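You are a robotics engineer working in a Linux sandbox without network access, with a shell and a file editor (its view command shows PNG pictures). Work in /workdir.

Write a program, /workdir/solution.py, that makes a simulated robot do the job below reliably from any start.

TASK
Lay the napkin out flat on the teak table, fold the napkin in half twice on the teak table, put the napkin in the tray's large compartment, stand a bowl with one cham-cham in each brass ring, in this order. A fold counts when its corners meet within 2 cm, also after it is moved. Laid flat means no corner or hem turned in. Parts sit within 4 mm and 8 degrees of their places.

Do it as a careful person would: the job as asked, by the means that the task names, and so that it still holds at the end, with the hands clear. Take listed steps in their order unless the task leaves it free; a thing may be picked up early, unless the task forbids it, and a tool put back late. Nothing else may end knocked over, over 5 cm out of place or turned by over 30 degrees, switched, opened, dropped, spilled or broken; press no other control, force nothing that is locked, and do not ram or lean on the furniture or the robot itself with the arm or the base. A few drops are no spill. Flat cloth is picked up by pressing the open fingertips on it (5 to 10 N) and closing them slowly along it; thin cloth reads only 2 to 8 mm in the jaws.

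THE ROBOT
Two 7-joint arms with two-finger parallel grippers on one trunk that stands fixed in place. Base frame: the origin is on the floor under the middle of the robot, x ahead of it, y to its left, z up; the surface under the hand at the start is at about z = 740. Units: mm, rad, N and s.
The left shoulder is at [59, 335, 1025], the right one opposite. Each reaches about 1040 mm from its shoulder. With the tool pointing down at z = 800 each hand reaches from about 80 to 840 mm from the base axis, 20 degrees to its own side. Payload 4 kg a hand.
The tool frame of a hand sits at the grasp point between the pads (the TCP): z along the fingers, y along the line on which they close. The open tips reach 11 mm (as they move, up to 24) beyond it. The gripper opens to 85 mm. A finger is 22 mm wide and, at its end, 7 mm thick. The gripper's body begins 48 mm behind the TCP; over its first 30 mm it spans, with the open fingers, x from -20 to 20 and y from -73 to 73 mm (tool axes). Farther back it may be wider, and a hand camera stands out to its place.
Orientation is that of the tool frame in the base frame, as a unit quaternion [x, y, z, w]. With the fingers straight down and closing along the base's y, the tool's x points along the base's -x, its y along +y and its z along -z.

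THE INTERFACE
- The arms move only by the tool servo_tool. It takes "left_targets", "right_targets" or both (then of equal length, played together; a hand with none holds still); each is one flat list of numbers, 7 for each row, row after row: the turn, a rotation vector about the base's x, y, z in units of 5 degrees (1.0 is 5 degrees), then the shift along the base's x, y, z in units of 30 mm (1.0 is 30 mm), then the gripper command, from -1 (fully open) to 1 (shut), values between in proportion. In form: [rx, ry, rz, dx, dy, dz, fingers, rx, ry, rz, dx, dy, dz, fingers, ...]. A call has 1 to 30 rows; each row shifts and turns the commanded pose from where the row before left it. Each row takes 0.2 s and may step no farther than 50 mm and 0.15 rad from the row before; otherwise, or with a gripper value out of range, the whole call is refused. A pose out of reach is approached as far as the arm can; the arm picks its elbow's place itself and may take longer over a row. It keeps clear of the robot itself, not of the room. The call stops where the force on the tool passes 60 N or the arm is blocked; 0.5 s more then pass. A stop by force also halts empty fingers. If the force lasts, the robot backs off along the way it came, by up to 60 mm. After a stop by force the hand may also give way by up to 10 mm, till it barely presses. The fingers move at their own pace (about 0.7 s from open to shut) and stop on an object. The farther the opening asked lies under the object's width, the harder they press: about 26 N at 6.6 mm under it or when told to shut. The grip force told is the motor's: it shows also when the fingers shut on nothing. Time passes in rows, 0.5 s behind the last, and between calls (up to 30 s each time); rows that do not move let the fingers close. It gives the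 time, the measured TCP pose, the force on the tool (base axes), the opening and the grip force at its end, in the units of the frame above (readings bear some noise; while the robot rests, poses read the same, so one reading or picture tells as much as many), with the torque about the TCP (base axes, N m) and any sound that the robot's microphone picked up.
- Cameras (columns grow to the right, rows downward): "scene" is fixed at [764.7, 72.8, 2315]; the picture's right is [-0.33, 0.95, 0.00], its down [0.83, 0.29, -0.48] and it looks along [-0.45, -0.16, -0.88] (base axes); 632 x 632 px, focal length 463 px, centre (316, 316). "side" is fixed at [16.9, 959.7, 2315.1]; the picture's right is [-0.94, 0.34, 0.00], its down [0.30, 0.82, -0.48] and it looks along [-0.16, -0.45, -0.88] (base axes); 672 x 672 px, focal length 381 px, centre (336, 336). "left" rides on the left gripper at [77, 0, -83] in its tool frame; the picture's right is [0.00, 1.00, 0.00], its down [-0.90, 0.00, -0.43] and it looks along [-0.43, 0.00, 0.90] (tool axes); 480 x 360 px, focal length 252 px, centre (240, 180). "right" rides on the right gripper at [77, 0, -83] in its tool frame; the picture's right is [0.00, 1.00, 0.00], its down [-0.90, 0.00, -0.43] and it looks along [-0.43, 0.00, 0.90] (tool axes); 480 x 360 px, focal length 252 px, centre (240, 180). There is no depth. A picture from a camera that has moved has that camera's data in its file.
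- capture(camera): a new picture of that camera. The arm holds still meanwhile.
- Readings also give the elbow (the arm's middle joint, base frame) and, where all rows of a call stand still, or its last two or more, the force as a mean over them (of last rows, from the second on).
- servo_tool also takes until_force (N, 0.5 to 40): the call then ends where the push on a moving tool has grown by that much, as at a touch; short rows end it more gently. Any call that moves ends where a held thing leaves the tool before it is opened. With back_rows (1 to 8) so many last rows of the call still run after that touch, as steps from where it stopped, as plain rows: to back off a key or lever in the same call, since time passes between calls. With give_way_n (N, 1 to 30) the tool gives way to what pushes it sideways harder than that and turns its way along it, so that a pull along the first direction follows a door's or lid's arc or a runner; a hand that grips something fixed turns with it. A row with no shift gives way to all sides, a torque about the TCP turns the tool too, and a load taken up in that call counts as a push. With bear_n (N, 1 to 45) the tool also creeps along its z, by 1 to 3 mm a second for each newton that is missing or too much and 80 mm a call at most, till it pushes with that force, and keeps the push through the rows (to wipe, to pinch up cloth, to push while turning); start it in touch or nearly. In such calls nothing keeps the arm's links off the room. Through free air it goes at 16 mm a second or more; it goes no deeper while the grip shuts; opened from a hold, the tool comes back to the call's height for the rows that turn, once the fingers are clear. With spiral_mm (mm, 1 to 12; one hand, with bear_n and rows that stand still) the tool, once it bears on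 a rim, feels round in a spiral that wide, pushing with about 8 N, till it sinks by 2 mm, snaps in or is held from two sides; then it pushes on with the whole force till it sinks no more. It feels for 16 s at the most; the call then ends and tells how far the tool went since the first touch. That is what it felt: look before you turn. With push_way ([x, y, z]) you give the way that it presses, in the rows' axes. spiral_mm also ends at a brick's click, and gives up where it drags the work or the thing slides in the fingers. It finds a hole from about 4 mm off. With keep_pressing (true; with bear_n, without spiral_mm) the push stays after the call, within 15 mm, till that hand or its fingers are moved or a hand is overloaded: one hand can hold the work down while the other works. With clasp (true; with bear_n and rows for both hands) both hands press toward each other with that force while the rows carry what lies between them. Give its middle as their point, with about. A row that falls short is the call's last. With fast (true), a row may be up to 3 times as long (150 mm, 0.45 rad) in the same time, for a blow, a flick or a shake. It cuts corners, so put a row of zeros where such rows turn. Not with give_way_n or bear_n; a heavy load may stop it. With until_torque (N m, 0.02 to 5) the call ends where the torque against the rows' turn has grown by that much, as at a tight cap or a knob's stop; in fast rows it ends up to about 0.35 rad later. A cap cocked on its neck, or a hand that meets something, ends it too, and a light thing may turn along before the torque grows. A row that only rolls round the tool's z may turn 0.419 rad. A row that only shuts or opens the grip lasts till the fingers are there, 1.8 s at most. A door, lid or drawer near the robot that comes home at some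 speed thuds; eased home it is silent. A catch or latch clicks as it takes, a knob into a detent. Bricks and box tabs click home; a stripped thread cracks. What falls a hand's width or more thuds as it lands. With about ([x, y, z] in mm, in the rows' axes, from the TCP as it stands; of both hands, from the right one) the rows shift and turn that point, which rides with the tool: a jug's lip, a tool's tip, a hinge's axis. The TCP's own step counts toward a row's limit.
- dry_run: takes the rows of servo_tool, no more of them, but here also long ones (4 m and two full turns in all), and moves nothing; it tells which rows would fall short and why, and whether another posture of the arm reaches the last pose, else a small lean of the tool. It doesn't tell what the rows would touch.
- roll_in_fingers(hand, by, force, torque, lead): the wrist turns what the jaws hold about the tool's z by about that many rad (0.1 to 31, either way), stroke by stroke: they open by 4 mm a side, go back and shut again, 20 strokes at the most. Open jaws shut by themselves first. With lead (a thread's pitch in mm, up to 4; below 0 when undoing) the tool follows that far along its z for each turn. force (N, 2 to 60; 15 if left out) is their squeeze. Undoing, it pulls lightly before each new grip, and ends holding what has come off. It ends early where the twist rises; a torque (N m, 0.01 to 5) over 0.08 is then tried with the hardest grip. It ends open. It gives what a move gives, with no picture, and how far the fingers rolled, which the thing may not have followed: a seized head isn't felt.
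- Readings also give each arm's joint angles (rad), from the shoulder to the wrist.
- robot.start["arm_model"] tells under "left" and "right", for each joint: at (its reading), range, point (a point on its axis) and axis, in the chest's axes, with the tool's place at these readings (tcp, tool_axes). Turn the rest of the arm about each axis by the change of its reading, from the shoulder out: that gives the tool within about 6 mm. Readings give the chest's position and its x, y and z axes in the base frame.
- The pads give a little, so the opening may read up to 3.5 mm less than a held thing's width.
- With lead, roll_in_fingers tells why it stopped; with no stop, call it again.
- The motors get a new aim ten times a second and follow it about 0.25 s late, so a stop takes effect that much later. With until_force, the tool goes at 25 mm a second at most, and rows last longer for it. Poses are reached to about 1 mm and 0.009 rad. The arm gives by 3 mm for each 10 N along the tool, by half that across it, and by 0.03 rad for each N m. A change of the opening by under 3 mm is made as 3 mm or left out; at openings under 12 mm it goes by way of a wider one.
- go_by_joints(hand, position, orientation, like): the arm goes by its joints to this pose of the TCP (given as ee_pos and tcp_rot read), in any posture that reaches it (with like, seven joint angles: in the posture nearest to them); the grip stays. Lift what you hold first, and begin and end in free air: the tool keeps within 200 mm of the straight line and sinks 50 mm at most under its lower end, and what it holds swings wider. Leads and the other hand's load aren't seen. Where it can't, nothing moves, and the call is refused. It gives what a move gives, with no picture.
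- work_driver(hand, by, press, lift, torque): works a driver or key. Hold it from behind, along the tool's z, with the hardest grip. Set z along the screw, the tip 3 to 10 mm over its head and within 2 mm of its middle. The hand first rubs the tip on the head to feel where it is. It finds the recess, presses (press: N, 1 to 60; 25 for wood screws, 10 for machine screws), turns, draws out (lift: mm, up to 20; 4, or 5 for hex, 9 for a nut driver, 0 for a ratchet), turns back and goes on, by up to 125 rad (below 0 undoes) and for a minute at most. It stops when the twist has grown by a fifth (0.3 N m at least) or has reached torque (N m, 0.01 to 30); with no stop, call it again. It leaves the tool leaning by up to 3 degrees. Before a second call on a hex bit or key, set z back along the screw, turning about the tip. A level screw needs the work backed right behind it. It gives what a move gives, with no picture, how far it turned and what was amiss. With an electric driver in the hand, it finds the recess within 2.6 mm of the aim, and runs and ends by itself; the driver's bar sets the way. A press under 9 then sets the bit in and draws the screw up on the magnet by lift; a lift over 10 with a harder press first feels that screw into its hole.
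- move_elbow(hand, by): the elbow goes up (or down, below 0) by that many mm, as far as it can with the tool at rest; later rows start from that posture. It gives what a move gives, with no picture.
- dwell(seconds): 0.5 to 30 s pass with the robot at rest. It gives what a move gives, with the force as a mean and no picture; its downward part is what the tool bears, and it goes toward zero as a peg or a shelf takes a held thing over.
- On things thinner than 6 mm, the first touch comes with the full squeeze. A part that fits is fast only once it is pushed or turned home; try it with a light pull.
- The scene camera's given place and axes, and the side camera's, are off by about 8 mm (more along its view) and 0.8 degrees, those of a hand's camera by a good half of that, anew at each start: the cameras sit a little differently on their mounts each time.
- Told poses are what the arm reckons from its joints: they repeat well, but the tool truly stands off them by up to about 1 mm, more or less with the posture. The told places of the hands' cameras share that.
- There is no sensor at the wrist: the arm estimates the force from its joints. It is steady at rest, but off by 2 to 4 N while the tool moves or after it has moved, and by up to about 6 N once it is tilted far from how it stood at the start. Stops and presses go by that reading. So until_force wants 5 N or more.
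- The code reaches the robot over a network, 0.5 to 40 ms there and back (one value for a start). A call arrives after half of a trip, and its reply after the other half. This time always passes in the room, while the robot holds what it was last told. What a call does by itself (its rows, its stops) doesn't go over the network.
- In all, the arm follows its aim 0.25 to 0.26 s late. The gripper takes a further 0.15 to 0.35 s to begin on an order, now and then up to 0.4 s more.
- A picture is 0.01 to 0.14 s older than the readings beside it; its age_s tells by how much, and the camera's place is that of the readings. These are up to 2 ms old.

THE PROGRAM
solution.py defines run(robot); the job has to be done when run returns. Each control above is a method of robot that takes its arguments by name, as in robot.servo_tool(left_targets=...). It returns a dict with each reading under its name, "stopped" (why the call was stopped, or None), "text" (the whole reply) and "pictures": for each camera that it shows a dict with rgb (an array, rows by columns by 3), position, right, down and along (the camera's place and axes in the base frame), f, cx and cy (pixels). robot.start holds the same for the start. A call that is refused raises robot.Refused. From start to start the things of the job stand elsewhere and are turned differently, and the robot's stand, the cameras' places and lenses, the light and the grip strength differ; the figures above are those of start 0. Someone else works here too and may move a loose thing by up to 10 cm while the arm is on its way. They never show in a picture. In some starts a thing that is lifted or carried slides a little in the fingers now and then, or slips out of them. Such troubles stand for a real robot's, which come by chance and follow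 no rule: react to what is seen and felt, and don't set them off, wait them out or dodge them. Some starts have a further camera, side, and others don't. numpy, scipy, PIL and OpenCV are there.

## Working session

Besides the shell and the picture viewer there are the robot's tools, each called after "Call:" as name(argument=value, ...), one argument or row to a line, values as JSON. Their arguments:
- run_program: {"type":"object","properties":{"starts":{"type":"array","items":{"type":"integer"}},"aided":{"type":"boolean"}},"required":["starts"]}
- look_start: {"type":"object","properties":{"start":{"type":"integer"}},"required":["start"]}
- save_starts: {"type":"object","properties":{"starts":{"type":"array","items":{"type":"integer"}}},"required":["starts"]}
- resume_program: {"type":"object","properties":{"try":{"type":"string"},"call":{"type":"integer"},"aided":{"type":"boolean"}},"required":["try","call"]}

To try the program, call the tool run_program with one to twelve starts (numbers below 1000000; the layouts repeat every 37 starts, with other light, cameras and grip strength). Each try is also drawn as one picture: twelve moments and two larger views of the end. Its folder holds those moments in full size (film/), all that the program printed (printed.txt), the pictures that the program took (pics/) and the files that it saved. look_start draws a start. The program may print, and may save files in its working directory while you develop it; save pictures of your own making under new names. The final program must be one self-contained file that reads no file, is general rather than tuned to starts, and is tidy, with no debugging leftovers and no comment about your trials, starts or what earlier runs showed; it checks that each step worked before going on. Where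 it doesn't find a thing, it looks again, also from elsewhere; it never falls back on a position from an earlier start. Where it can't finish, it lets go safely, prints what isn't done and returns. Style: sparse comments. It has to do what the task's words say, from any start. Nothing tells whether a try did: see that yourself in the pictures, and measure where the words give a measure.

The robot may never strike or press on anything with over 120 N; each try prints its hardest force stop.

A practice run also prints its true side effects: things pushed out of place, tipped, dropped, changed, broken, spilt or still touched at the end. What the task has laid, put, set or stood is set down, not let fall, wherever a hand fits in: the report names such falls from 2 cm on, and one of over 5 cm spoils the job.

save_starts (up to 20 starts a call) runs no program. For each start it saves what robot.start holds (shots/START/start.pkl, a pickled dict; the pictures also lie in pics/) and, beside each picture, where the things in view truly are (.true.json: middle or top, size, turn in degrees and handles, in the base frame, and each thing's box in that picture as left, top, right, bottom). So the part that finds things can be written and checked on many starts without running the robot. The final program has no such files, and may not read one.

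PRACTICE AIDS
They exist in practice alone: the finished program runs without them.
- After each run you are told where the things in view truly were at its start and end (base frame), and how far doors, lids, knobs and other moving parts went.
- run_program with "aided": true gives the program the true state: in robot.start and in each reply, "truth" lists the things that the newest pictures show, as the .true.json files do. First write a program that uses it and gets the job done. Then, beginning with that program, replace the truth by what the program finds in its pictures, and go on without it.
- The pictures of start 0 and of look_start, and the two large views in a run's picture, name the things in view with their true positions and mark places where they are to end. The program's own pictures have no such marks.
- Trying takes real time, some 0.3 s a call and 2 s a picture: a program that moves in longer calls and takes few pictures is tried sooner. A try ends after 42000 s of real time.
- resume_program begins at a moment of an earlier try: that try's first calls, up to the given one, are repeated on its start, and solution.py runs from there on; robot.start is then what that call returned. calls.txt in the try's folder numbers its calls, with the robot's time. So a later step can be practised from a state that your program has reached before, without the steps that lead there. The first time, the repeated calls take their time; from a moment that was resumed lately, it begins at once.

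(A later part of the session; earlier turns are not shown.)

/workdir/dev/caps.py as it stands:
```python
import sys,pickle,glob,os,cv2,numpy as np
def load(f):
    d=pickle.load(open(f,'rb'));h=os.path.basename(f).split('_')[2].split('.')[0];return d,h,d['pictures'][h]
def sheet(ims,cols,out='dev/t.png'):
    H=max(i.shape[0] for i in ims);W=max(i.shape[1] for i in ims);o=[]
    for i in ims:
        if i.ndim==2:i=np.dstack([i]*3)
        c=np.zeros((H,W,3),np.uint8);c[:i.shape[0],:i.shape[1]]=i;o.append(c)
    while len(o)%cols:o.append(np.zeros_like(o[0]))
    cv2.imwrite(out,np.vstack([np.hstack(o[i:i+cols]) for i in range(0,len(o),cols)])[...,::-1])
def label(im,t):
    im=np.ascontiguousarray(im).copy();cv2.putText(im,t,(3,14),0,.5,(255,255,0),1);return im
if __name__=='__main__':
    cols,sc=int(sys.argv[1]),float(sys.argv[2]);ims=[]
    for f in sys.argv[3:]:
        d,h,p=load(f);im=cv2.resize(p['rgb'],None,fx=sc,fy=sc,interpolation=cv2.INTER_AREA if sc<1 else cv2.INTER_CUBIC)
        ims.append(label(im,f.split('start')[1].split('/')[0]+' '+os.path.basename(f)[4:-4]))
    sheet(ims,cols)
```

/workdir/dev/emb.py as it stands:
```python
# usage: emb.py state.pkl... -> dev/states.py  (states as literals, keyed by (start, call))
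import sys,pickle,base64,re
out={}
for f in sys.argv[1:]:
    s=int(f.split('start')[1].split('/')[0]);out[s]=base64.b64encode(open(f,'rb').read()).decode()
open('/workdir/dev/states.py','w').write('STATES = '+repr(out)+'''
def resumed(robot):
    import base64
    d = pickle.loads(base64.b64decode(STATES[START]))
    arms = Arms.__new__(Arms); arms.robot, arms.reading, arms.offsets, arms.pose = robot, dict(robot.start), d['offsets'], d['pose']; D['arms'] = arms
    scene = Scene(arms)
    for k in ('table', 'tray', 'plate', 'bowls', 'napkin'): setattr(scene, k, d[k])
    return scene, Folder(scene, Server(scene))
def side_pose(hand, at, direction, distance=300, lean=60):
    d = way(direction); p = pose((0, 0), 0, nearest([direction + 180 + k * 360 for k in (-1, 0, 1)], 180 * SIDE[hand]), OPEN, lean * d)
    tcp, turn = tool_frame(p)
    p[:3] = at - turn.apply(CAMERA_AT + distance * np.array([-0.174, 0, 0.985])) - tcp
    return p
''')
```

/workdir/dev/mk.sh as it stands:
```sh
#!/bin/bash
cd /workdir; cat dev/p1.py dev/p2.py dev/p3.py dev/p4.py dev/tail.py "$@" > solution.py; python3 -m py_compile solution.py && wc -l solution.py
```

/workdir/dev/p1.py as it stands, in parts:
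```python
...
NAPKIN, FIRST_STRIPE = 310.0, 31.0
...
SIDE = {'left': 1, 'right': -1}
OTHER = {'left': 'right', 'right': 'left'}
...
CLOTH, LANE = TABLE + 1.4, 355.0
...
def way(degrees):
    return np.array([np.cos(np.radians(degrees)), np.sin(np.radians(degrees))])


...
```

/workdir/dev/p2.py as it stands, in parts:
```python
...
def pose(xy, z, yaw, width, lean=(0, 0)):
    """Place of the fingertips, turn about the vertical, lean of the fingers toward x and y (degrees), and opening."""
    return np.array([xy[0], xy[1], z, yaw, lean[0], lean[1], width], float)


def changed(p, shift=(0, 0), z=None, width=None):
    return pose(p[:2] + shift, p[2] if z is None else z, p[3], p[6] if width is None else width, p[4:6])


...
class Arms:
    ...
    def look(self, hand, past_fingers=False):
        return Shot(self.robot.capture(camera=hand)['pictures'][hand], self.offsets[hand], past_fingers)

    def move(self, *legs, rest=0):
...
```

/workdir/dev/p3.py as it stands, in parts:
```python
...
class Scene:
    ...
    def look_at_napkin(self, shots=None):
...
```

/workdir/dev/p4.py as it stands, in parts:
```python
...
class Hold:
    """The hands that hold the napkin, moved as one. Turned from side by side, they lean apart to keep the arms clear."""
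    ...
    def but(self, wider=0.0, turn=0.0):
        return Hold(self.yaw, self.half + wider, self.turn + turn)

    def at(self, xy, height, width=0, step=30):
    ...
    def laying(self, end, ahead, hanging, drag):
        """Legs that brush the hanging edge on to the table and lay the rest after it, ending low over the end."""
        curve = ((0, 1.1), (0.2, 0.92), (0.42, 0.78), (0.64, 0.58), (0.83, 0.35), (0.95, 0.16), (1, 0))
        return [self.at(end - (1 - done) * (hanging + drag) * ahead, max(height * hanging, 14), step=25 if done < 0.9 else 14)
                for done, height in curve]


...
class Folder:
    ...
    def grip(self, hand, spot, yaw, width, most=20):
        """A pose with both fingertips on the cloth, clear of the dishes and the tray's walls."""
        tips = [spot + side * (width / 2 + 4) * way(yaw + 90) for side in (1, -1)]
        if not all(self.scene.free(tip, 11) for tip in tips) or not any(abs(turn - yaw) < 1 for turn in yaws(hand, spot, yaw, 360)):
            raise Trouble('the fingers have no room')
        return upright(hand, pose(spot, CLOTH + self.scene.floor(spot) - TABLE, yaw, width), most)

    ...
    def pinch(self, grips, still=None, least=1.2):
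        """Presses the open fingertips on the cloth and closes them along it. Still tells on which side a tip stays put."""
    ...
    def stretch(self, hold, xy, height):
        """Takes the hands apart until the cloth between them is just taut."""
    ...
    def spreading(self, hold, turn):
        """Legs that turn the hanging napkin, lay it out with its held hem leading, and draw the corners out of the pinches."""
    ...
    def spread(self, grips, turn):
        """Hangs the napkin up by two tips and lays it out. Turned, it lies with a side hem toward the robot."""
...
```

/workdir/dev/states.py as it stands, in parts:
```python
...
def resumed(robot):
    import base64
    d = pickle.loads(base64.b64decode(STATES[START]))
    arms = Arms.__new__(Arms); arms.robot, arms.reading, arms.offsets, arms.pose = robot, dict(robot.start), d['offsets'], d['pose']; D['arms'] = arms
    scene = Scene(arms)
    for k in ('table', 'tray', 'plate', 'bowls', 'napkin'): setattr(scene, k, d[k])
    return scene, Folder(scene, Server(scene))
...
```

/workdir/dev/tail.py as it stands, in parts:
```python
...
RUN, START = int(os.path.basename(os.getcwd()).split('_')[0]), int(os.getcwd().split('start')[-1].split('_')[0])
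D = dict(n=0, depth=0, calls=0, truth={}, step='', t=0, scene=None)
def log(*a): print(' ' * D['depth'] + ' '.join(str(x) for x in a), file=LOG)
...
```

```bash
cd /workdir && python3 dev/emb.py runs/033_start446/state_68_spread.pkl && cat > dev/x8.py <<'E'
def trial(robot):
    scene, f = resumed(robot); arms = scene.arms
    grips = {'left': np.array([335.4, -22.8, 741.4, 176.6, 0, 0, 46.]), 'right': np.array([325.6, -270.8, 741.4, -185.1, 0, 0, 46.])}
    def snap(tag, hands=('left',)):
        D['step'] = tag
        for h in hands: arms.look(h)
    f.pinch(grips, {hand: way(grip[3] + 90 * SIDE[hand]) for hand, grip in grips.items()})
    snap('pinched')
    hold = Hold({hand: 180 * side for hand, side in SIDE.items()}, 93)
    arms.move(hold.at((380, f.lane), 150)); snap('150')
    arms.move(hold.at(f.middle, NAPKIN + 20, step=36))
    hold = f.stretch(hold, f.middle, NAPKIN + 20); snap('hung')
    legs = f.spreading(hold, 0)
    arms.move(*legs[:6]); snap('l42')
    arms.move(*legs[6:7]); snap('l64')
    arms.move(*legs[7:8]); snap('l83')
    arms.move(*legs[8:9]); snap('l95')
    arms.move(*legs[9:10]); snap('l100')
    arms.move(*legs[10:12]); snap('dip')
    arms.move(*legs[12:-1]); snap('open')
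    arms.move(*legs[-1:]); snap('up')
    scene.look_at_napkin()
E
dev/mk.sh dev/states.py dev/x8.py
```

```text
1399 solution.py
```

Call:
resume_program(
  try="033_start446",
  call=68,
  aided=true,
)

```text
start 446: the program ran to its end; ended at 168 s after 37 calls; force stops 0; side effects: none; picture: runs/034_start446/film.png
truly, at the start (base frame, mm): napkin middle [533.0, -120.0, 766.0], its own corners [[630.0, -144.0, 741.0], [563.0, -73.0, 741.0], [528.0, -30.0, 741.0], [452.0, -220.0, 741.0]], 25% lying open; teak table top [583.0, -142.0, 740.0], turned 90.0 degrees; tray's large compartment top [534.0, -450.0, 744.0], turned 90.0 degrees; steel katori bowl middle [398.0, 240.0, 754.0], turned 144.0 degrees; coconut cham-cham middle [613.0, 137.0, 755.0], turned 157.0 degrees; steel katori bowl middle [408.0, 67.0, 754.0], turned 107.0 degrees; coconut cham-cham middle [592.0, 86.0, 755.0], turned 157.0 degrees; sweets plate middle [602.0, 111.0, 748.0], turned 67.0 degrees; teal tray middle [483.0, -450.0, 749.0], turned -90.0 degrees
truly, at the end (base frame, mm): napkin middle [462.0, -151.0, 742.0], its own corners [[305.0, -303.0, 741.0], [616.0, -301.0, 743.0], [609.0, 10.0, 741.0], [319.0, 9.0, 742.0]], 96% lying open; teak table top [583.0, -142.0, 740.0], turned 90.0 degrees; tray's large compartment top [534.0, -450.0, 744.0], turned 90.0 degrees; steel katori bowl middle [398.0, 240.0, 754.0], turned 144.0 degrees; coconut cham-cham middle [613.0, 137.0, 755.0], turned 157.0 degrees; steel katori bowl middle [408.0, 67.0, 754.0], turned 107.0 degrees; coconut cham-cham middle [592.0, 86.0, 755.0], turned 157.0 degrees; teal tray middle [483.0, -450.0, 749.0], turned -90.0 degrees; sweets plate middle [602.0,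 111.0, 748.0], turned 67.0 degrees
```

```bash
cd /workdir && python3 dev/caps.py 4 0.83 runs/034_start446/cap_*.pkl
```

```text
(no output)
```

View /workdir/dev/t.png

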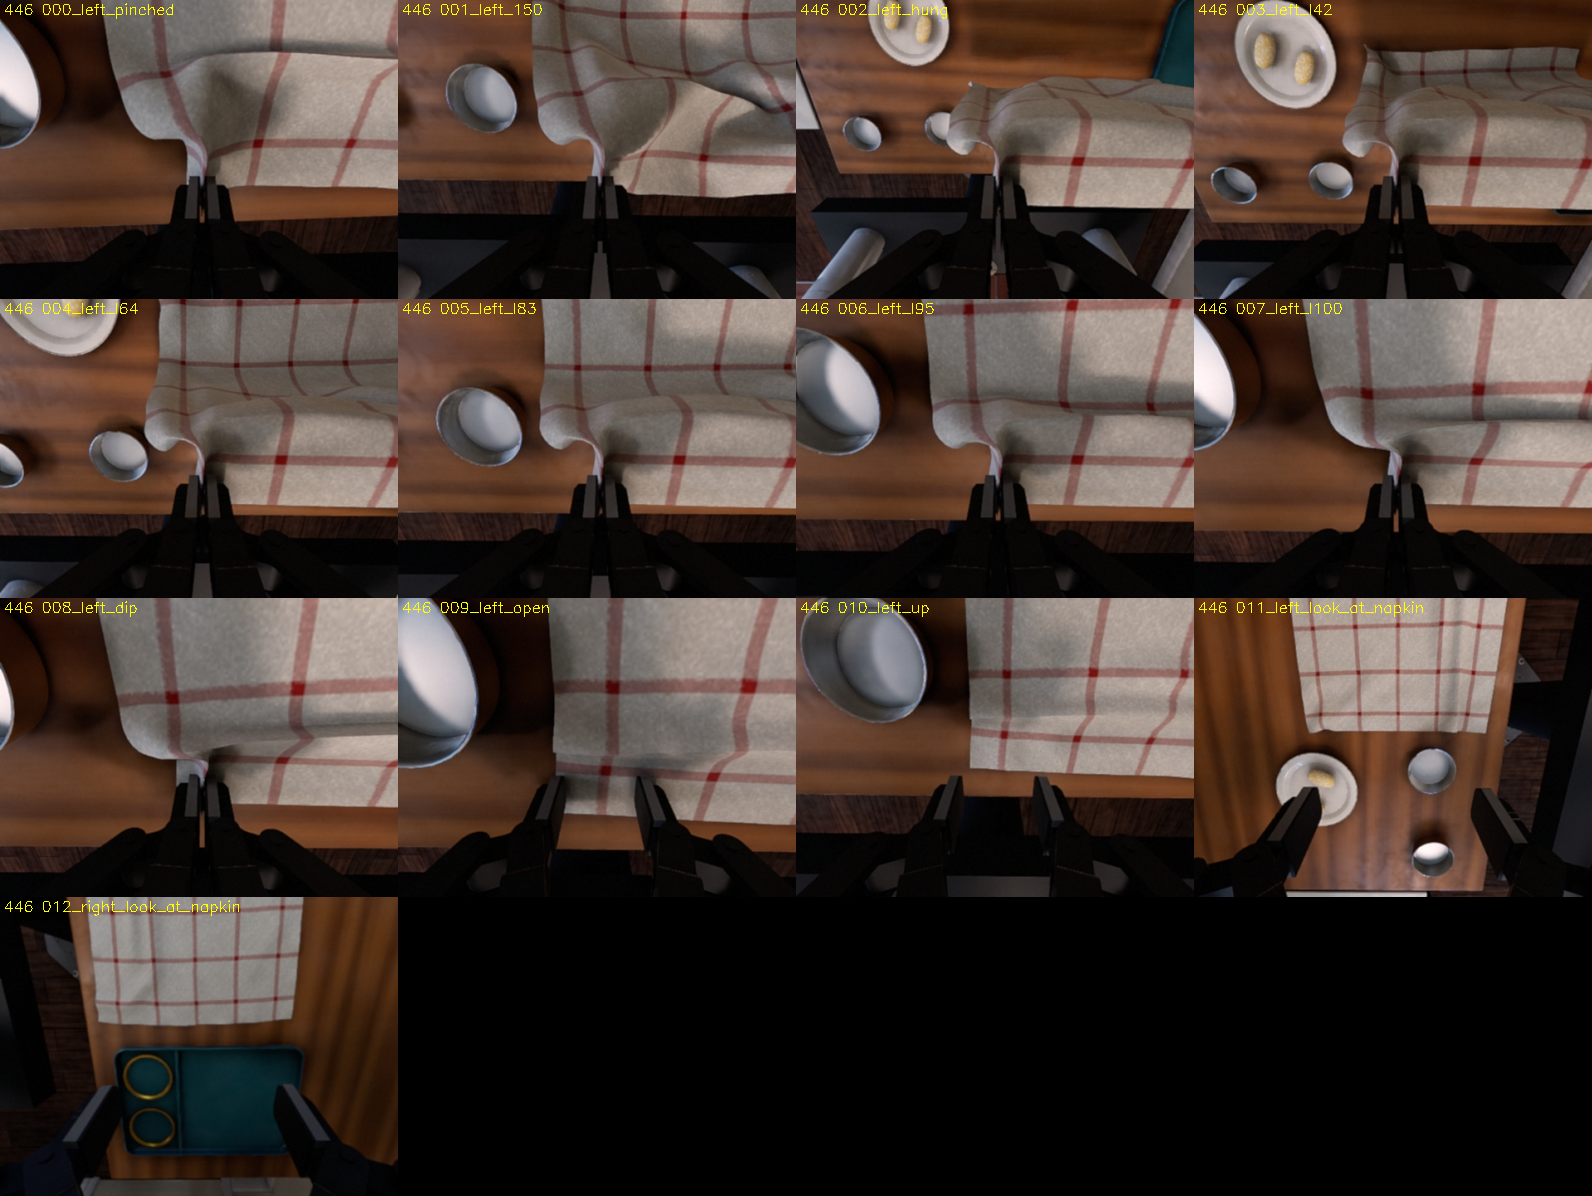

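```bash
cd /workdir
for s in 449 469; do awk '/> fold_first/{p=1} p' runs/033_start$s/log.txt | grep -v "cap_" | cut -c1-210 | sed 's/array//g' | grep -v "servo.*w8[45]" | head -44; done; python3 dev/cl.py 4 390 $(ls runs/033_start449/cloth_*.pkl | tail -3) $(ls runs/033_start469/cloth_*.pkl | tail -3) $(ls runs/021_start41/cloth_*.pkl | tail -3|head -2)
```

```text
> fold_first
 > pinch {'left': ([513.4,  85.6, 741.4,  93. ,   0. ,   0. ,  46. ]), 'right': ([ 519.4, -198.6,  741.4,  -87. ,    0. ,    0. ,   46. ])}
  #104 servo 188.1 l [513.9  85.5 862. ] F[0.1 0.3 1.2] w45.5/0.1 r [ 519.9 -197.3  862.4] F[ 1.7 -0.8  0.1] w45.5/0.1  
  #105 servo 189.4 l [513.9  85.4 789.2] F[-0.8 -0.6  0.9] w45.5/0.0 r [ 519.5 -197.9  789.1] F[0.4 0.1 0.8] w45.5/0.0  
  #106 servo 190.9 l [513.7  84.  763. ] F[1.7 0.5 4. ] w45.5/0.8 r [ 520.2 -197.2  763.3] F[0.6 0.  5.2] w45.9/0.5  
  #107 servo 195.4 l [513.4  84.  765.2] F[0.1 0.2 5. ] w2.0/38.2 r [ 519.5 -197.   765.4] F[-0.4 -0.3  5.9] w2.0/39.2  
  #108 servo 196.3 l [513.3  84.5 769.8] F[ 1.5  0.3 -0.8] w2.0/38.8 r [ 519.9 -197.9  770.3] F[-0.4 -0.3 -0.4] w2.0/38.9  
  #109 servo 197.2 l [513.6  84.5 786.8] F[ 0.4 -0.5 -0.1] w2.0/38.6 r [ 519.9 -197.8  787. ] F[-0.3  0.1 -0.2] w2.0/39.1  
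 #110 servo 203.6 l [517.7  82.7 780.1] F[ 1.4 -0.3  2. ] w2.0/39.1 r [ 518.6 -198.9  779.9] F[ 1.6 -0.2  1.8] w2.0/39.0  
 #111 servo 205.9 l [474.8  83.4 826. ] F[ 1.1 -0.1 -0.3] w24.1/0.2 r [ 476.  -199.3  825.7] F[ 0.7 -0.8  0.1] w24.1/0.1  
> look_at_napkin
 #112 servo 206.6 l [475.8  83.  865. ] F[1.2 0.4 0.7] w24.1/0.0 r [ 475.8 -199.3  864.5] F[ 0.6 -0.4 -0.9] w24.1/0.1  
= cloth [575. -58.] area 0.536 True flat False rect [163. 323.] quad [[495, -218], [656, -219], [653, 103], [495, 102]] [([494, -219], 0.98, 0.54), ([647, -218], 0.72, 0.48), ([653, 103], 1.0, 0.83), ([493, 104
= TRUE [[642, -216, 741], [646, -209, 741], [652, 103, 741], [643, 100, 741]] 0.51 756.0 meet [8, 312, 9, 316, 319, 309]
> fold_second
 > pinch {'right': ([ 525.2,  -50.8,  741.4, -179.7,    0. ,    0. ,   46. ])}
  #117 servo 213.8 r [526.2 -49.4 788.9] F[ 0.3 -1.5  0.5] w45.9/0.0  
  #118 servo 215.3 r [526.2 -49.3 763.1] F[-2.1 -1.   4.4] w46.5/0.1  
  #119 servo 224.7 r [527.7 -47.6 765.9] F[-1.   0.6  7.4] w5.3/4.5  
  #120 servo 225.8 r [527.7 -47.6 765.9] F[-1.   0.6  7.5] w5.3/4.0  
  #121 servo 226.9 r [527.7 -47.6 765.9] F[-1.   0.6  7.5] w5.3/4.0  
  #122 servo 228.1 r [527.7 -47.6 765.9] F[-1.   0.6  7.5] w5.3/4.1  
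  #123 servo 229.5 r [525.7 -49.5 770. ] F[ 0.6 -1.3  0.7] w2.6/38.9  
  #124 servo 230.4 r [526.1 -49.3 786.7] F[ 0.5 -0.2 -0.8] w2.6/38.8  
 #125 servo 236.9 r [ 545.1 -149.5  802.4] F[ 0.  -0.6  1.3] w2.6/38.9  
 #126 servo 238.1 r [ 542.  -168.   779.7] F[-0.4  0.3  0.4] w2.6/38.9  
 #127 servo 240.4 r [ 535.7 -210.7  826.1] F[-0.3 -0.4 -0.4] w23.8/0.0  
> look_at_napkin
= cloth [ 581.4 -107.4] area 0.297 True flat False rect [169.1 179.7] quad [[515, -201], [677, -184], [649, -4], [483, -38]] [([512, -198], 0.92, -0.14), ([677, -181], 0.96, 0.32), ([656, -46], 0.46, 0.01), ([6
= TRUE [[632, -10, 741], [637, -22, 741], [654, -43, 741], [640, -36, 746]] 0.29 762.0 meet [13, 27, 16, 28, 40, 15]
> put_back
> let_go
real 1964
> fold_first
 > pinch {'left': ([442.5,  71.3, 741.4,  89.5,   0. ,   0. ,  46. ]), 'right': ([ 438.8, -210. ,  741.4,  -90.5,    0. ,    0. ,   46. ])}
  #74 servo 135.7 l [443.8  71.5 862.9] F[-1.1  1.  -0.6] w46.0/0.0 r [ 440.5 -210.1  861.9] F[ 0.2 -1.1 -0.5] w46.5/0.0  
  #75 servo 137.0 l [443.4  71.6 789.6] F[-1.1  0.7  0.4] w46.0/0.0 r [ 440.1 -209.7  789.2] F[-0.2 -1.  -0.2] w46.5/0.0  
  #76 servo 138.5 l [443.7  71.  763.1] F[ 0.5 -0.4  1.9] w46.0/0.4 r [ 441.2 -209.8  762.8] F[ 0.7 -1.3  3.5] w46.5/0.7  
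  #77 servo 143.0 l [444.3  70.6 765.5] F[-0.7  0.5  5.9] w2.1/39.2 r [ 440.7 -209.5  766.1] F[-1.9 -0.8  8.8] w2.8/33.0  
  #78 servo 143.9 l [443.   71.2 769.6] F[-0.5  0.8 -1. ] w2.1/38.1 r [ 440.1 -209.8  771.1] F[-0.7 -1.9  3. ] w2.1/29.1  
  #79 servo 144.9 l [443.2  71.4 787.1] F[-0.6  0.2 -1.7] w2.1/39.3 r [ 440.9 -210.   787.3] F[-0.5 -1.9  1.5] w2.1/29.5  
 #80 servo 150.7 l [365.9  80.  780.4] F[-0.1 -0.1 -0.6] w2.1/39.1 r [ 366.5 -201.7  779.4] F[-0.1 -1.2  0.3] w2.1/29.2  
 #81 servo 153.1 l [322.7  79.9 827. ] F[ 0.2  0.8 -1.4] w23.9/0.1 r [ 323.6 -201.6  826.2] F[-0.8 -2.2  0.4] w23.9/0.1  
> look_at_napkin
 #82 servo 153.8 l [322.8  80.  865.3] F[-0.9  0.3 -2.1] w23.9/0.0 r [ 324.3 -200.9  864.4] F[ 0.  -1.5  0.2] w23.9/0.2  
= cloth [421.6 -59.5] area 0.531 True flat False rect [163.9 321.1] quad [[348, -220], [508, -218], [496, 100], [336, 96]] [([348, -222], 0.98, 0.65), ([503, -211], 0.72, 0.56), ([496, 103], 0.97, 0.83), ([335,
= TRUE [[496, 103, 741], [486, 99, 741], [488, -216, 741], [503, -212, 741]] 0.5 757.0 meet [11, 315, 16, 315, 319, 311]
> fold_second
 > pinch {'right': ([ 371.9,  -60.9,  741.4, -177.9,    0. ,    0. ,   46. ])}
  #87 servo 160.9 r [374.5 -61.  789.1] F[-0.1 -0.9  0. ] w46.5/0.1  
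  #88 servo 162.4 r [374.2 -61.1 762.8] F[-1.1 -1.   5.3] w46.5/0.4  
  #89 servo 166.9 r [374.6 -60.5 765.4] F[-0.8 -0.4  6.7] w1.6/38.8  
  #90 servo 167.8 r [374.2 -61.8 770.4] F[-0.9 -1.  -0.9] w1.6/39.1  
  TROUBLE the pinch missed the cloth
 TROUBLE the pinch missed the cloth
> put_back
> let_go
#91 servo 169.6 r [374.2 -60.9 772.6] F[-0.5 -1.9 -0.2] w33.6/0.1  
> look_at_napkin
= cloth [419.3 -61.7] area 0.495 True flat False rect [174.3 312.9] quad [[348, -207], [507, -219], [490, 95], [331, 77]] [([339, -207], 0.96, 0.59), ([496, -203], 0.55, 0.31), ([484, 98], 0.95, 0.83), ([325, 7
= TRUE [[484, 97, 741], [476, 97, 741], [481, -214, 741], [495, -208, 741]] 0.47 764.0 meet [8, 311, 15, 305, 311, 306]
> put_back
> let_go
real 1415
```

View /workdir/dev/t.png

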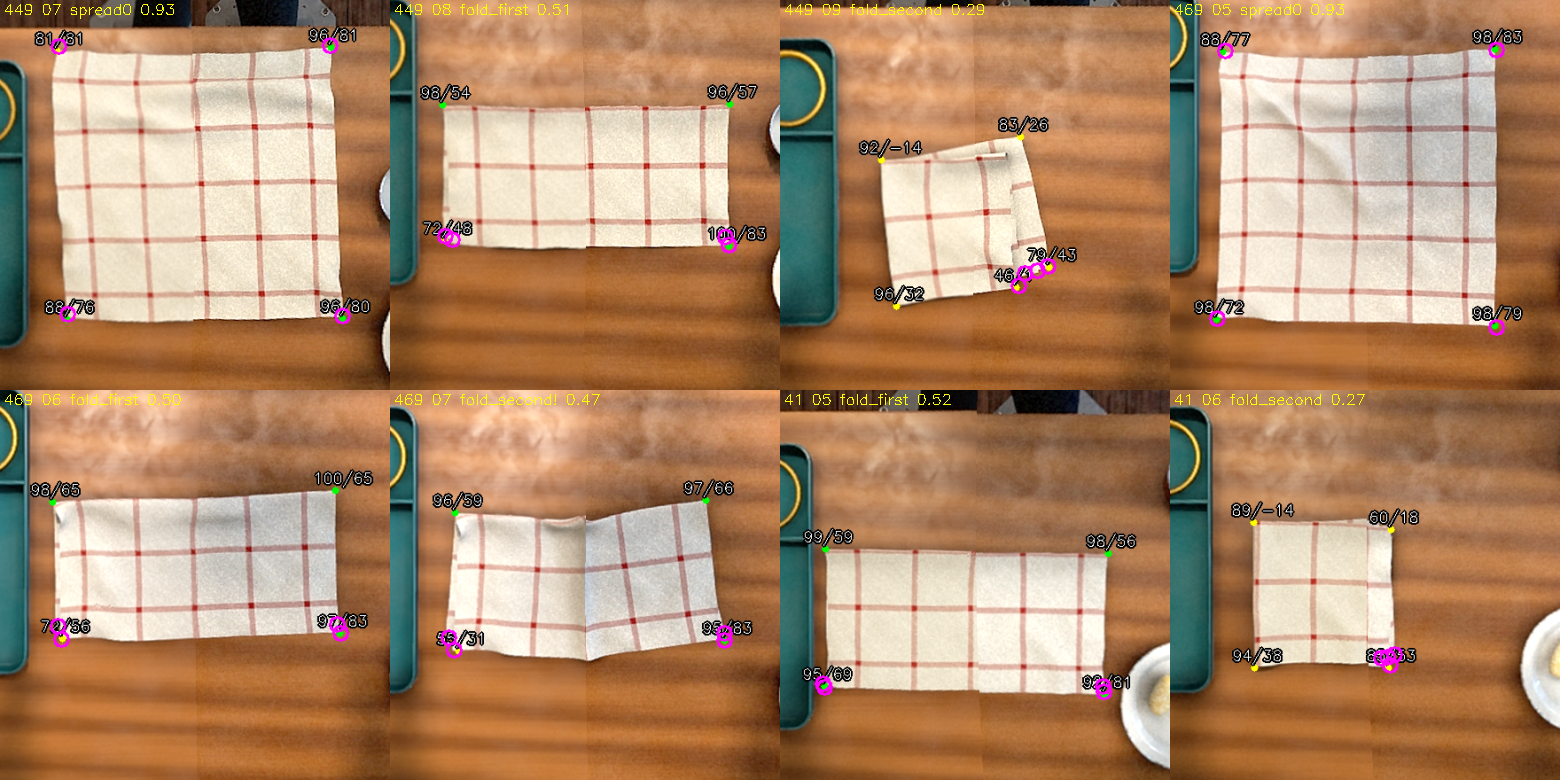

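```bash
cd /workdir && cat dev/x5.py; for r in runs/02[2-8]_start77; do echo == $r; grep -h "> pinch\|TRUE" $r/log.txt | sed 's/array//g' | cut -c1-170; grep -h "servo" $r/log.txt | grep -o "w[0-9]\.[0-9]*/[0-9.]*" | uniq | head -4 | tr '\n' ' '; echo; done; ls runs/022_start77 runs/013*
```

```text
def trial(robot):
    global STOW_WAY, STOW_IN, STOW_AT, SECOND_IN
    scene, f = resumed(robot); arms = scene.arms
    V = (RUN - 25) % 4; D['tag'] = f' V{V}'
    STOW_WAY, STOW_IN, STOW_AT, SECOND_IN = [('along', 7, 77, 42), ('across', 0, 60, 47), ('along', 7, 34, 36), ('across', 0, 30, 42)][V]
    f.fold_second(scene.look_at_napkin())
    _p = f.pinch
    f.pinch = lambda g, *a: (_p(g, *a), arms.look(list(g)[0]))
    f.stow(scene.look_at_napkin()); scene.napkin = f.compartment; scene.look_at_napkin()
== runs/022_start77
= TRUE [[491, -179, 741], [498, 136, 741], [501, 127, 751], [495, -181, 741]] 0.5 756.0 meet [315, 14, 308, 4, 306, 317]
> pinch {'right': ([ 358.1,  -21.3,  742.4, -181.2,    0. ,    0. ,   46. ])}
= TRUE [[493, -11, 742], [478, -9, 742], [485, -8, 745], [494, -16, 741]] 0.22 782.0 meet [15, 8, 13, 5, 9, 17]
w2.5/41.6 w2.5/41.3 w2.5/42.0 w2.5/41.7 
== runs/023_start77
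= TRUE [[491, -179, 741], [498, 136, 741], [501, 127, 751], [495, -181, 741]] 0.5 756.0 meet [315, 14, 308, 4, 306, 317]
> pinch {'right': ([ 385.1,  -22. ,  742.4, -181.1,    0. ,    0. ,   46. ])}
= TRUE [[552, -17, 742], [545, -5, 741], [555, -17, 751], [550, -21, 741]] 0.26 759.0 meet [14, 19, 12, 5, 9, 17]
w2.8/40.0 w2.8/39.7 w2.8/39.5 w2.8/39.9 
== runs/024_start77
= TRUE [[491, -179, 741], [498, 136, 741], [501, 127, 751], [495, -181, 741]] 0.5 756.0 meet [315, 14, 308, 4, 306, 317]
> pinch {'right': ([ 358.1,  -21. ,  742.4, -181.2,    0. ,    0. ,   46. ])}
= TRUE [[478, -177, 741], [480, 129, 741], [483, 120, 751], [482, -179, 741]] 0.47 765.0 meet [306, 14, 299, 4, 297, 308]
> pinch {'right': ([ 424.5,  -23. ,  742.4, -181.2,    0. ,    0. ,   46. ])}
= TRUE [[498, 1, 741], [486, 2, 742], [487, -5, 753], [503, -23, 741]] 0.26 770.0 meet [12, 13, 27, 25, 17, 30]
w2.5/43.4 w2.5/44.0 w2.8/11.0 w2.8/10.3 
== runs/025_start77
= TRUE [[491, -179, 741], [498, 136, 741], [501, 127, 751], [495, -181, 741]] 0.5 756.0 meet [315, 14, 308, 4, 306, 317]
 > pinch {'right': ([ 387.1,  -21.6,  742.4, -181.2,    0. ,    0. ,   46. ])}
= TRUE [[462, -2, 751], [444, 35, 741], [487, 7, 746], [476, 7, 741]] 0.28 764.0 meet [42, 52, 12, 19, 27, 43]
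 > pinch {'right': ([ 440.1, -148.9,  742.4, -257.8,    0. ,    0. ,   46. ])}
= TRUE [[488, -207, 751], [466, -196, 759], [517, -248, 748], [496, -248, 753]] 0.24 778.0 meet [26, 74, 22, 42, 50, 60]
w2.5/43.6 w2.0/43.1 w2.0/43.2 w2.5/43.4 
== runs/026_start77
= TRUE [[491, -179, 741], [498, 136, 741], [501, 127, 751], [495, -181, 741]] 0.5 756.0 meet [315, 14, 308, 4, 306, 317]
 > pinch {'right': ([ 392.1,  -22.2,  742.4, -181.1,    0. ,    0. ,   46. ])}
= TRUE [[403, 29, 751], [376, 49, 741], [471, 13, 751], [459, 11, 744]] 0.31 771.0 meet [35, 102, 14, 59, 70, 91]
 > pinch {'right': ([ 422.6, -148.7,  741.9, -160.9,   -2.3,    6.6,   40. ])} {'right': ([-6.5, 18.9])}
= TRUE [[458, -177, 762], [431, -160, 761], [519, -226, 755], [506, -218, 747]] 0.31 775.0 meet [32, 110, 17, 65, 79, 96]
w1.7/39.5 w1.7/40.0 w1.7/39.5 w1.7/39.2 
== runs/027_start77
= TRUE [[491, -179, 741], [498, 136, 741], [501, 127, 751], [495, -181, 741]] 0.5 756.0 meet [315, 14, 308, 4, 306, 317]
 > pinch {'right': ([ 381.1,  -21.5,  742.4, -181.2,    0. ,    0. ,   46. ])}
= TRUE [[477, 8, 741], [471, 23, 741], [480, 16, 749], [482, 4, 741]] 0.25 762.0 meet [16, 14, 15, 6, 12, 22]
 > pinch {'right': ([ 394.2, -152.7,  742.4, -260.4,    0. ,    0. ,   46. ])}
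= TRUE [[453, -205, 746], [423, -201, 753], [427, -213, 755], [461, -208, 746]] 0.25 783.0 meet [31, 13, 36, 9, 29, 39]
w2.8/41.4 w2.8/42.1 w2.8/41.6 w2.8/41.3 
== runs/028_start77
= TRUE [[491, -179, 741], [498, 136, 741], [501, 127, 751], [495, -181, 741]] 0.5 756.0 meet [315, 14, 308, 4, 306, 317]
 > pinch {'right': ([ 387.1,  -22. ,  742.4, -181.1,    0. ,    0. ,   46. ])}
= TRUE [[410, 38, 741], [380, 43, 741], [471, 9, 749], [441, -4, 741]] 0.31 769.0 meet [30, 97, 34, 52, 68, 77]
 > pinch {'right': ([ 399. , -160. ,  741.9, -162.8,   -2.1,    6.7,   40. ])} {'right': ([-5.9, 19.1])}
= TRUE [[416, -178, 770], [390, -176, 760], [483, -219, 753], [468, -210, 748]] 0.3 775.0 meet [28, 103, 18, 65, 80, 86]
w2.0/40.2 w2.0/39.9 w2.0/40.0 w5.9/6.6 
runs/013_start148:
calls.txt
cap_000_right.pkl
cap_001_right.pkl
cap_002_left.pkl
cap_003_left.pkl
cap_004_right.pkl
cap_005_left.pkl
cap_006_right.pkl
cap_007_right.pkl
film
film.png
log.txt
pics
printed.txt
solution.py

runs/022_start77:
calls.txt
cap_000_left_look_at_napkin.pkl
cap_001_right_look_at_napkin.pkl
cap_002_right_.pkl
cap_003_scene_.pkl
cap_004_right_.pkl
cap_005_scene_.pkl
cap_006_left_look_at_napkin.pkl
cap_007_right_look_at_napkin.pkl
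cloth_01.pkl
cloth_02.pkl
film
film.png
log.txt
pics
printed.txt
scene_10.png
scene_13.png
solution.py
```

```bash
cd /workdir
ls runs/033_start469/state*; cat > dev/x8.py <<'E'
def trial(robot):
    scene, f = resumed(robot); arms = scene.arms
    V = RUN - 35; D['tag'] = f' V{V}'
    before, after = [(0, 30), (30, 12)][V]
    grips = {'left': np.array([335.4, -22.8, 741.4, 176.6, 0, 0, 46.]), 'right': np.array([325.6, -270.8, 741.4, -185.1, 0, 0, 46.])}
    def spreading(hold, turn):
        ahead = way(180)
        end = f.middle + (NAPKIN / 2 - 14 - after - before) * ahead
        e2 = end + before * ahead
        return [*hold.laying(end, ahead, NAPKIN - 25, 55), hold.at(end + before / 3 * ahead, 3, step=7), hold.at(e2, 3, step=9), hold.at(e2, -1.5, step=7), {},
                *(hold.but(wider=width / 2).at(e2, -1.5, width) for width in range(7, 43, 7)), {}, {},
                hold.but(wider=26).at(e2, -1.5, 42, step=4), hold.but(wider=26).at(e2 + after * ahead, -1.5, 42, step=8), {}, hold.but(wider=26).at(e2 + after * ahead, 60, 42)]
    f.spreading = spreading
    f.spread(grips, 0)
    scene.look_at_napkin()
E
python3 dev/emb.py runs/033_start446/state_68_spread.pkl; dev/mk.sh dev/states.py dev/x8.py
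```

```text
runs/033_start469/state_14_spread.pkl
runs/033_start469/state_35_spread.pkl
runs/033_start469/state_56_spread.pkl
runs/033_start469/state_73_fold_first.pkl
runs/033_start469/state_85_fold_second.pkl
1392 solution.py
```

Call:
resume_program(
  try="033_start446",
  call=68,
  aided=true,
)

```text
start 446: the program ran to its end; ended at 165 s after 19 calls; force stops 0; side effects: none; picture: runs/035_start446/film.png
truly, at the start (base frame, mm): napkin middle [533.0, -120.0, 766.0], its own corners [[630.0, -144.0, 741.0], [563.0, -73.0, 741.0], [528.0, -30.0, 741.0], [452.0, -220.0, 741.0]], 25% lying open; teak table top [583.0, -142.0, 740.0], turned 90.0 degrees; tray's large compartment top [534.0, -450.0, 744.0], turned 90.0 degrees; steel katori bowl middle [398.0, 240.0, 754.0], turned 144.0 degrees; coconut cham-cham middle [613.0, 137.0, 755.0], turned 157.0 degrees; steel katori bowl middle [408.0, 67.0, 754.0], turned 107.0 degrees; coconut cham-cham middle [592.0, 86.0, 755.0], turned 157.0 degrees; sweets plate middle [602.0, 111.0, 748.0], turned 67.0 degrees; teal tray middle [483.0, -450.0, 749.0], turned -90.0 degrees
truly, at the end (base frame, mm): napkin middle [480.0, -155.0, 741.0], its own corners [[320.0, -311.0, 741.0], [634.0, -308.0, 743.0], [633.0, 4.0, 741.0], [323.0, 3.0, 742.0]], 99% lying open; teak table top [583.0, -142.0, 740.0], turned 90.0 degrees; tray's large compartment top [534.0, -450.0, 744.0], turned 90.0 degrees; steel katori bowl middle [398.0, 240.0, 754.0], turned 144.0 degrees; coconut cham-cham middle [613.0, 137.0, 755.0], turned 157.0 degrees; steel katori bowl middle [408.0, 67.0, 754.0], turned 107.0 degrees; coconut cham-cham middle [592.0, 86.0, 755.0], turned 157.0 degrees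; teal tray middle [483.0, -450.0, 749.0], turned -90.0 degrees; sweets plate middle [602.0, 111.0, 748.0], turned 67.0 degrees
```

Call:
resume_program(
  try="033_start446",
  call=68,
  aided=true,
)

```text
start 446: the program ran to its end; ended at 165 s after 19 calls; force stops 0; side effects: none; picture: runs/036_start446/film.png
truly, at the start (base frame, mm): napkin middle [533.0, -120.0, 766.0], its own corners [[630.0, -144.0, 741.0], [563.0, -73.0, 741.0], [528.0, -30.0, 741.0], [452.0, -220.0, 741.0]], 25% lying open; teak table top [583.0, -142.0, 740.0], turned 90.0 degrees; tray's large compartment top [534.0, -450.0, 744.0], turned 90.0 degrees; steel katori bowl middle [398.0, 240.0, 754.0], turned 144.0 degrees; coconut cham-cham middle [613.0, 137.0, 755.0], turned 157.0 degrees; steel katori bowl middle [408.0, 67.0, 754.0], turned 107.0 degrees; coconut cham-cham middle [592.0, 86.0, 755.0], turned 157.0 degrees; sweets plate middle [602.0, 111.0, 748.0], turned 67.0 degrees; teal tray middle [483.0, -450.0, 749.0], turned -90.0 degrees
truly, at the end (base frame, mm): napkin middle [484.0, -158.0, 741.0], its own corners [[324.0, -315.0, 741.0], [638.0, -311.0, 743.0], [638.0, 1.0, 741.0], [328.0, 0.0, 743.0]], 100% lying open; teak table top [583.0, -142.0, 740.0], turned 90.0 degrees; tray's large compartment top [534.0, -450.0, 744.0], turned 90.0 degrees; steel katori bowl middle [398.0, 240.0, 754.0], turned 144.0 degrees; coconut cham-cham middle [613.0, 137.0, 755.0], turned 157.0 degrees; steel katori bowl middle [408.0, 67.0, 754.0], turned 107.0 degrees; coconut cham-cham middle [592.0, 86.0, 755.0], turned 157.0 degrees; teal tray middle [483.0, -450.0, 749.0], turned -90.0 degrees; sweets plate middle [602.0, 111.0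, 748.0], turned 67.0 degrees
```

```bash
cd /workdir
cat > dev/x9.py <<'E'
def corners(arms, hand):
    arms.look(OTHER[hand]); arms.robot.capture(camera='left')
    return np.array(D['truth']['napkin'][0]['own_corners'])
def trial(robot):
    global PRESS
    scene, f = resumed(robot); arms = scene.arms
    V = RUN - 37; D['tag'] = f' V{V}'
    def truth():
        rep = robot.r.capture(camera='scene'); D['calls'] += 1
        c = np.array([t for t in rep['truth'] if t['name'] == 'napkin'][0]['own_corners'])
        return c
    base = truth(); log(base.tolist())
    for force, tilt, width in [[(15, 0, 46), (30, 0, 46), (4, 0, 46)], [(7.5, 25, 46), (16, 25, 46), (7.5, -20, 46)]][V]:
        PRESS = force
        c0 = truth()
        far = c0[:, 0].mean(); mid = c0[:, 1].mean()
        p = pose((far - 18, mid), CLOTH + 11 * abs(np.sin(np.radians(tilt))), -180, width, (tilt, 0))
        try: f.pinch({'right': p}, least=0)
        except Trouble as e: log(e)
        c1 = truth(); arms.look('right')
        log('RESULT', force, tilt, width, 'reads', arms.width('right'), 'moved', (c1 - c0)[:, :2].round().astype(int).tolist())
        low = changed(p, z=p[2] - 2.5)
        arms.move({'right': changed(low, width=0), 'step': 9}, {}, *({'right': changed(low, width=w)} for w in np.linspace(7, width + 4, 7)), {}, {}, {'right': changed(p, z=p[2] + 30, width=width)})
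    log(truth().tolist())
E
python3 dev/emb.py runs/033_start469/state_85_fold_second.pkl; dev/mk.sh dev/states.py dev/x9.py
```

```text
1401 solution.py
```

Call:
resume_program(
  try="033_start469",
  call=85,
  aided=true,
)

```text
start 469: the program ran to its end; ended at 191 s after 20 calls; force stops 0; side effects: none; picture: runs/037_start469/film.png
truly, at the start (base frame, mm): napkin middle [337.0, -46.0, 763.0], its own corners [[424.0, -115.0, 741.0], [403.0, -17.0, 741.0], [369.0, 60.0, 741.0], [213.0, -90.0, 741.0]], 27% lying open; teak table top [483.0, -42.0, 740.0], turned 90.0 degrees; tray's large compartment top [434.0, -350.0, 744.0], turned 90.0 degrees; steel katori bowl middle [318.0, 373.0, 754.0], turned 28.0 degrees; coconut cham-cham middle [537.0, 253.0, 755.0], turned -162.0 degrees; steel katori bowl middle [315.0, 255.0, 754.0], turned -178.0 degrees; coconut cham-cham middle [554.0, 200.0, 755.0], turned -162.0 degrees; sweets plate middle [546.0, 227.0, 748.0], turned 108.0 degrees; teal tray middle [383.0, -350.0, 749.0], turned -90.0 degrees; chrome bezel middle [515.0, 522.0, 743.0], turned -90.0 degrees; stove knob middle [605.0, 525.0, 751.0], turned -55.0 degrees
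truly, at the end (base frame, mm): napkin middle [436.0, -65.0, 744.0], its own corners [[527.0, 64.0, 741.0], [517.0, 63.0, 741.0], [510.0, -204.0, 742.0], [528.0, -190.0, 741.0]], 46% lying open; teak table top [483.0, -42.0, 740.0], turned 90.0 degrees; tray's large compartment top [434.0, -350.0, 744.0], turned 90.0 degrees; steel katori bowl middle [318.0, 373.0, 754.0], turned 28.0 degrees; coconut cham-cham middle [537.0, 253.0, 755.0], turned -162.0 degrees; steel katori bowl middle [315.0, 255.0, 754.0], turned -178.0 degrees; coconut cham-cham middle [554.0, 200.0, 755.0], turned -162.0 degrees; teal tray middle [383.0, -350.0, 749.0], turned -90.0 degrees; sweets plate middle [546.0, 227.0, 748.0], turned 108.0 degrees; burner body middle [405.0, 675.0, 754.0], turned -90.0 degrees; large brass crown middle [405.0, 555.0, 747.0], turned -90.0 degrees; chrome bezel middle [515.0, 522.0, 743.0], turned -90.0 degrees; blue spill dish middle [552.0, 650.0, 747.0], turned -90.0 degrees; table stove middle [485.0, 860.0, 775.0], turned -90.0 degrees; stove knob middle [605.0, 525.0, 751.0], turned -55.0 degrees
EXC Trouble('stopped in row 12 (right hand): the held thing left the tool; the commanded pose is now the measured one')
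```

Call:
resume_program(
  try="033_start469",
  call=85,
  aided=true,
)

```text
start 469: the program ran to its end; ended at 214 s after 40 calls; force stops 0; side effects: none; picture: runs/038_start469/film.png
truly, at the start (base frame, mm): napkin middle [337.0, -46.0, 763.0], its own corners [[424.0, -115.0, 741.0], [403.0, -17.0, 741.0], [369.0, 60.0, 741.0], [213.0, -90.0, 741.0]], 27% lying open; teak table top [483.0, -42.0, 740.0], turned 90.0 degrees; tray's large compartment top [434.0, -350.0, 744.0], turned 90.0 degrees; steel katori bowl middle [318.0, 373.0, 754.0], turned 28.0 degrees; coconut cham-cham middle [537.0, 253.0, 755.0], turned -162.0 degrees; steel katori bowl middle [315.0, 255.0, 754.0], turned -178.0 degrees; coconut cham-cham middle [554.0, 200.0, 755.0], turned -162.0 degrees; sweets plate middle [546.0, 227.0, 748.0], turned 108.0 degrees; teal tray middle [383.0, -350.0, 749.0], turned -90.0 degrees; chrome bezel middle [515.0, 522.0, 743.0], turned -90.0 degrees; stove knob middle [605.0, 525.0, 751.0], turned -55.0 degrees
truly, at the end (base frame, mm): napkin middle [435.0, -57.0, 744.0], its own corners [[525.0, 74.0, 741.0], [510.0, 78.0, 741.0], [508.0, -196.0, 742.0], [527.0, -184.0, 741.0]], 47% lying open; teak table top [483.0, -42.0, 740.0], turned 90.0 degrees; tray's large compartment top [434.0, -350.0, 744.0], turned 90.0 degrees; steel katori bowl middle [318.0, 373.0, 754.0], turned 28.0 degrees; coconut cham-cham middle [537.0, 253.0, 755.0], turned -162.0 degrees; steel katori bowl middle [315.0, 255.0, 754.0], turned -178.0 degrees; coconut cham-cham middle [554.0, 200.0, 755.0], turned -162.0 degrees; sweets plate middle [546.0, 227.0, 748.0], turned 108.0 degrees; burner body middle [405.0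, 675.0, 754.0], turned -90.0 degrees; large brass crown middle [405.0, 555.0, 747.0], turned -90.0 degrees; teal tray middle [383.0, -350.0, 749.0], turned -90.0 degrees; chrome bezel middle [515.0, 522.0, 743.0], turned -90.0 degrees; blue spill dish middle [552.0, 650.0, 747.0], turned -90.0 degrees; table stove middle [485.0, 860.0, 775.0], turned -90.0 degrees; stove knob middle [605.0, 525.0, 751.0], turned -55.0 degrees
```

```bash
cd /workdir; for r in runs/03[78]_start469; do grep -h "RESULT\|^\[\[\|Trace\|Error\|TROUBLE" $r/log.txt; done; python3 dev/caps.py 3 0.9 runs/03[78]_start469/cap_*right*.pkl
```

```text
[[496.0, 103.0, 741.0], [486.0, 99.0, 741.0], [488.0, -216.0, 741.0], [503.0, -212.0, 741.0]]
RESULT 15 0 46 reads 2.1 moved [[23, -25], [19, -17], [22, 23], [22, 27]]
 TROUBLE a hand fell short
RESULT 30 0 46 reads 2.1 moved [[12, -11], [12, -12], [27, 25], [28, 33]]
Traceback (most recent call last):
[[496.0, 103.0, 741.0], [486.0, 99.0, 741.0], [488.0, -216.0, 741.0], [503.0, -212.0, 741.0]]
RESULT 7.5 25 46 reads 2.8 moved [[18, -24], [16, -22], [20, 28], [20, 32]]
RESULT 16 25 46 reads 10.3 moved [[16, -23], [12, -15], [6, 6], [6, 6]]
RESULT 7.5 -20 46 reads 9.2 moved [[14, -20], [13, -18], [0, -1], [4, 4]]
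[[525.0, 74.0, 741.0], [510.0, 78.0, 741.0], [508.0, -196.0, 742.0], [527.0, -184.0, 741.0]]
```

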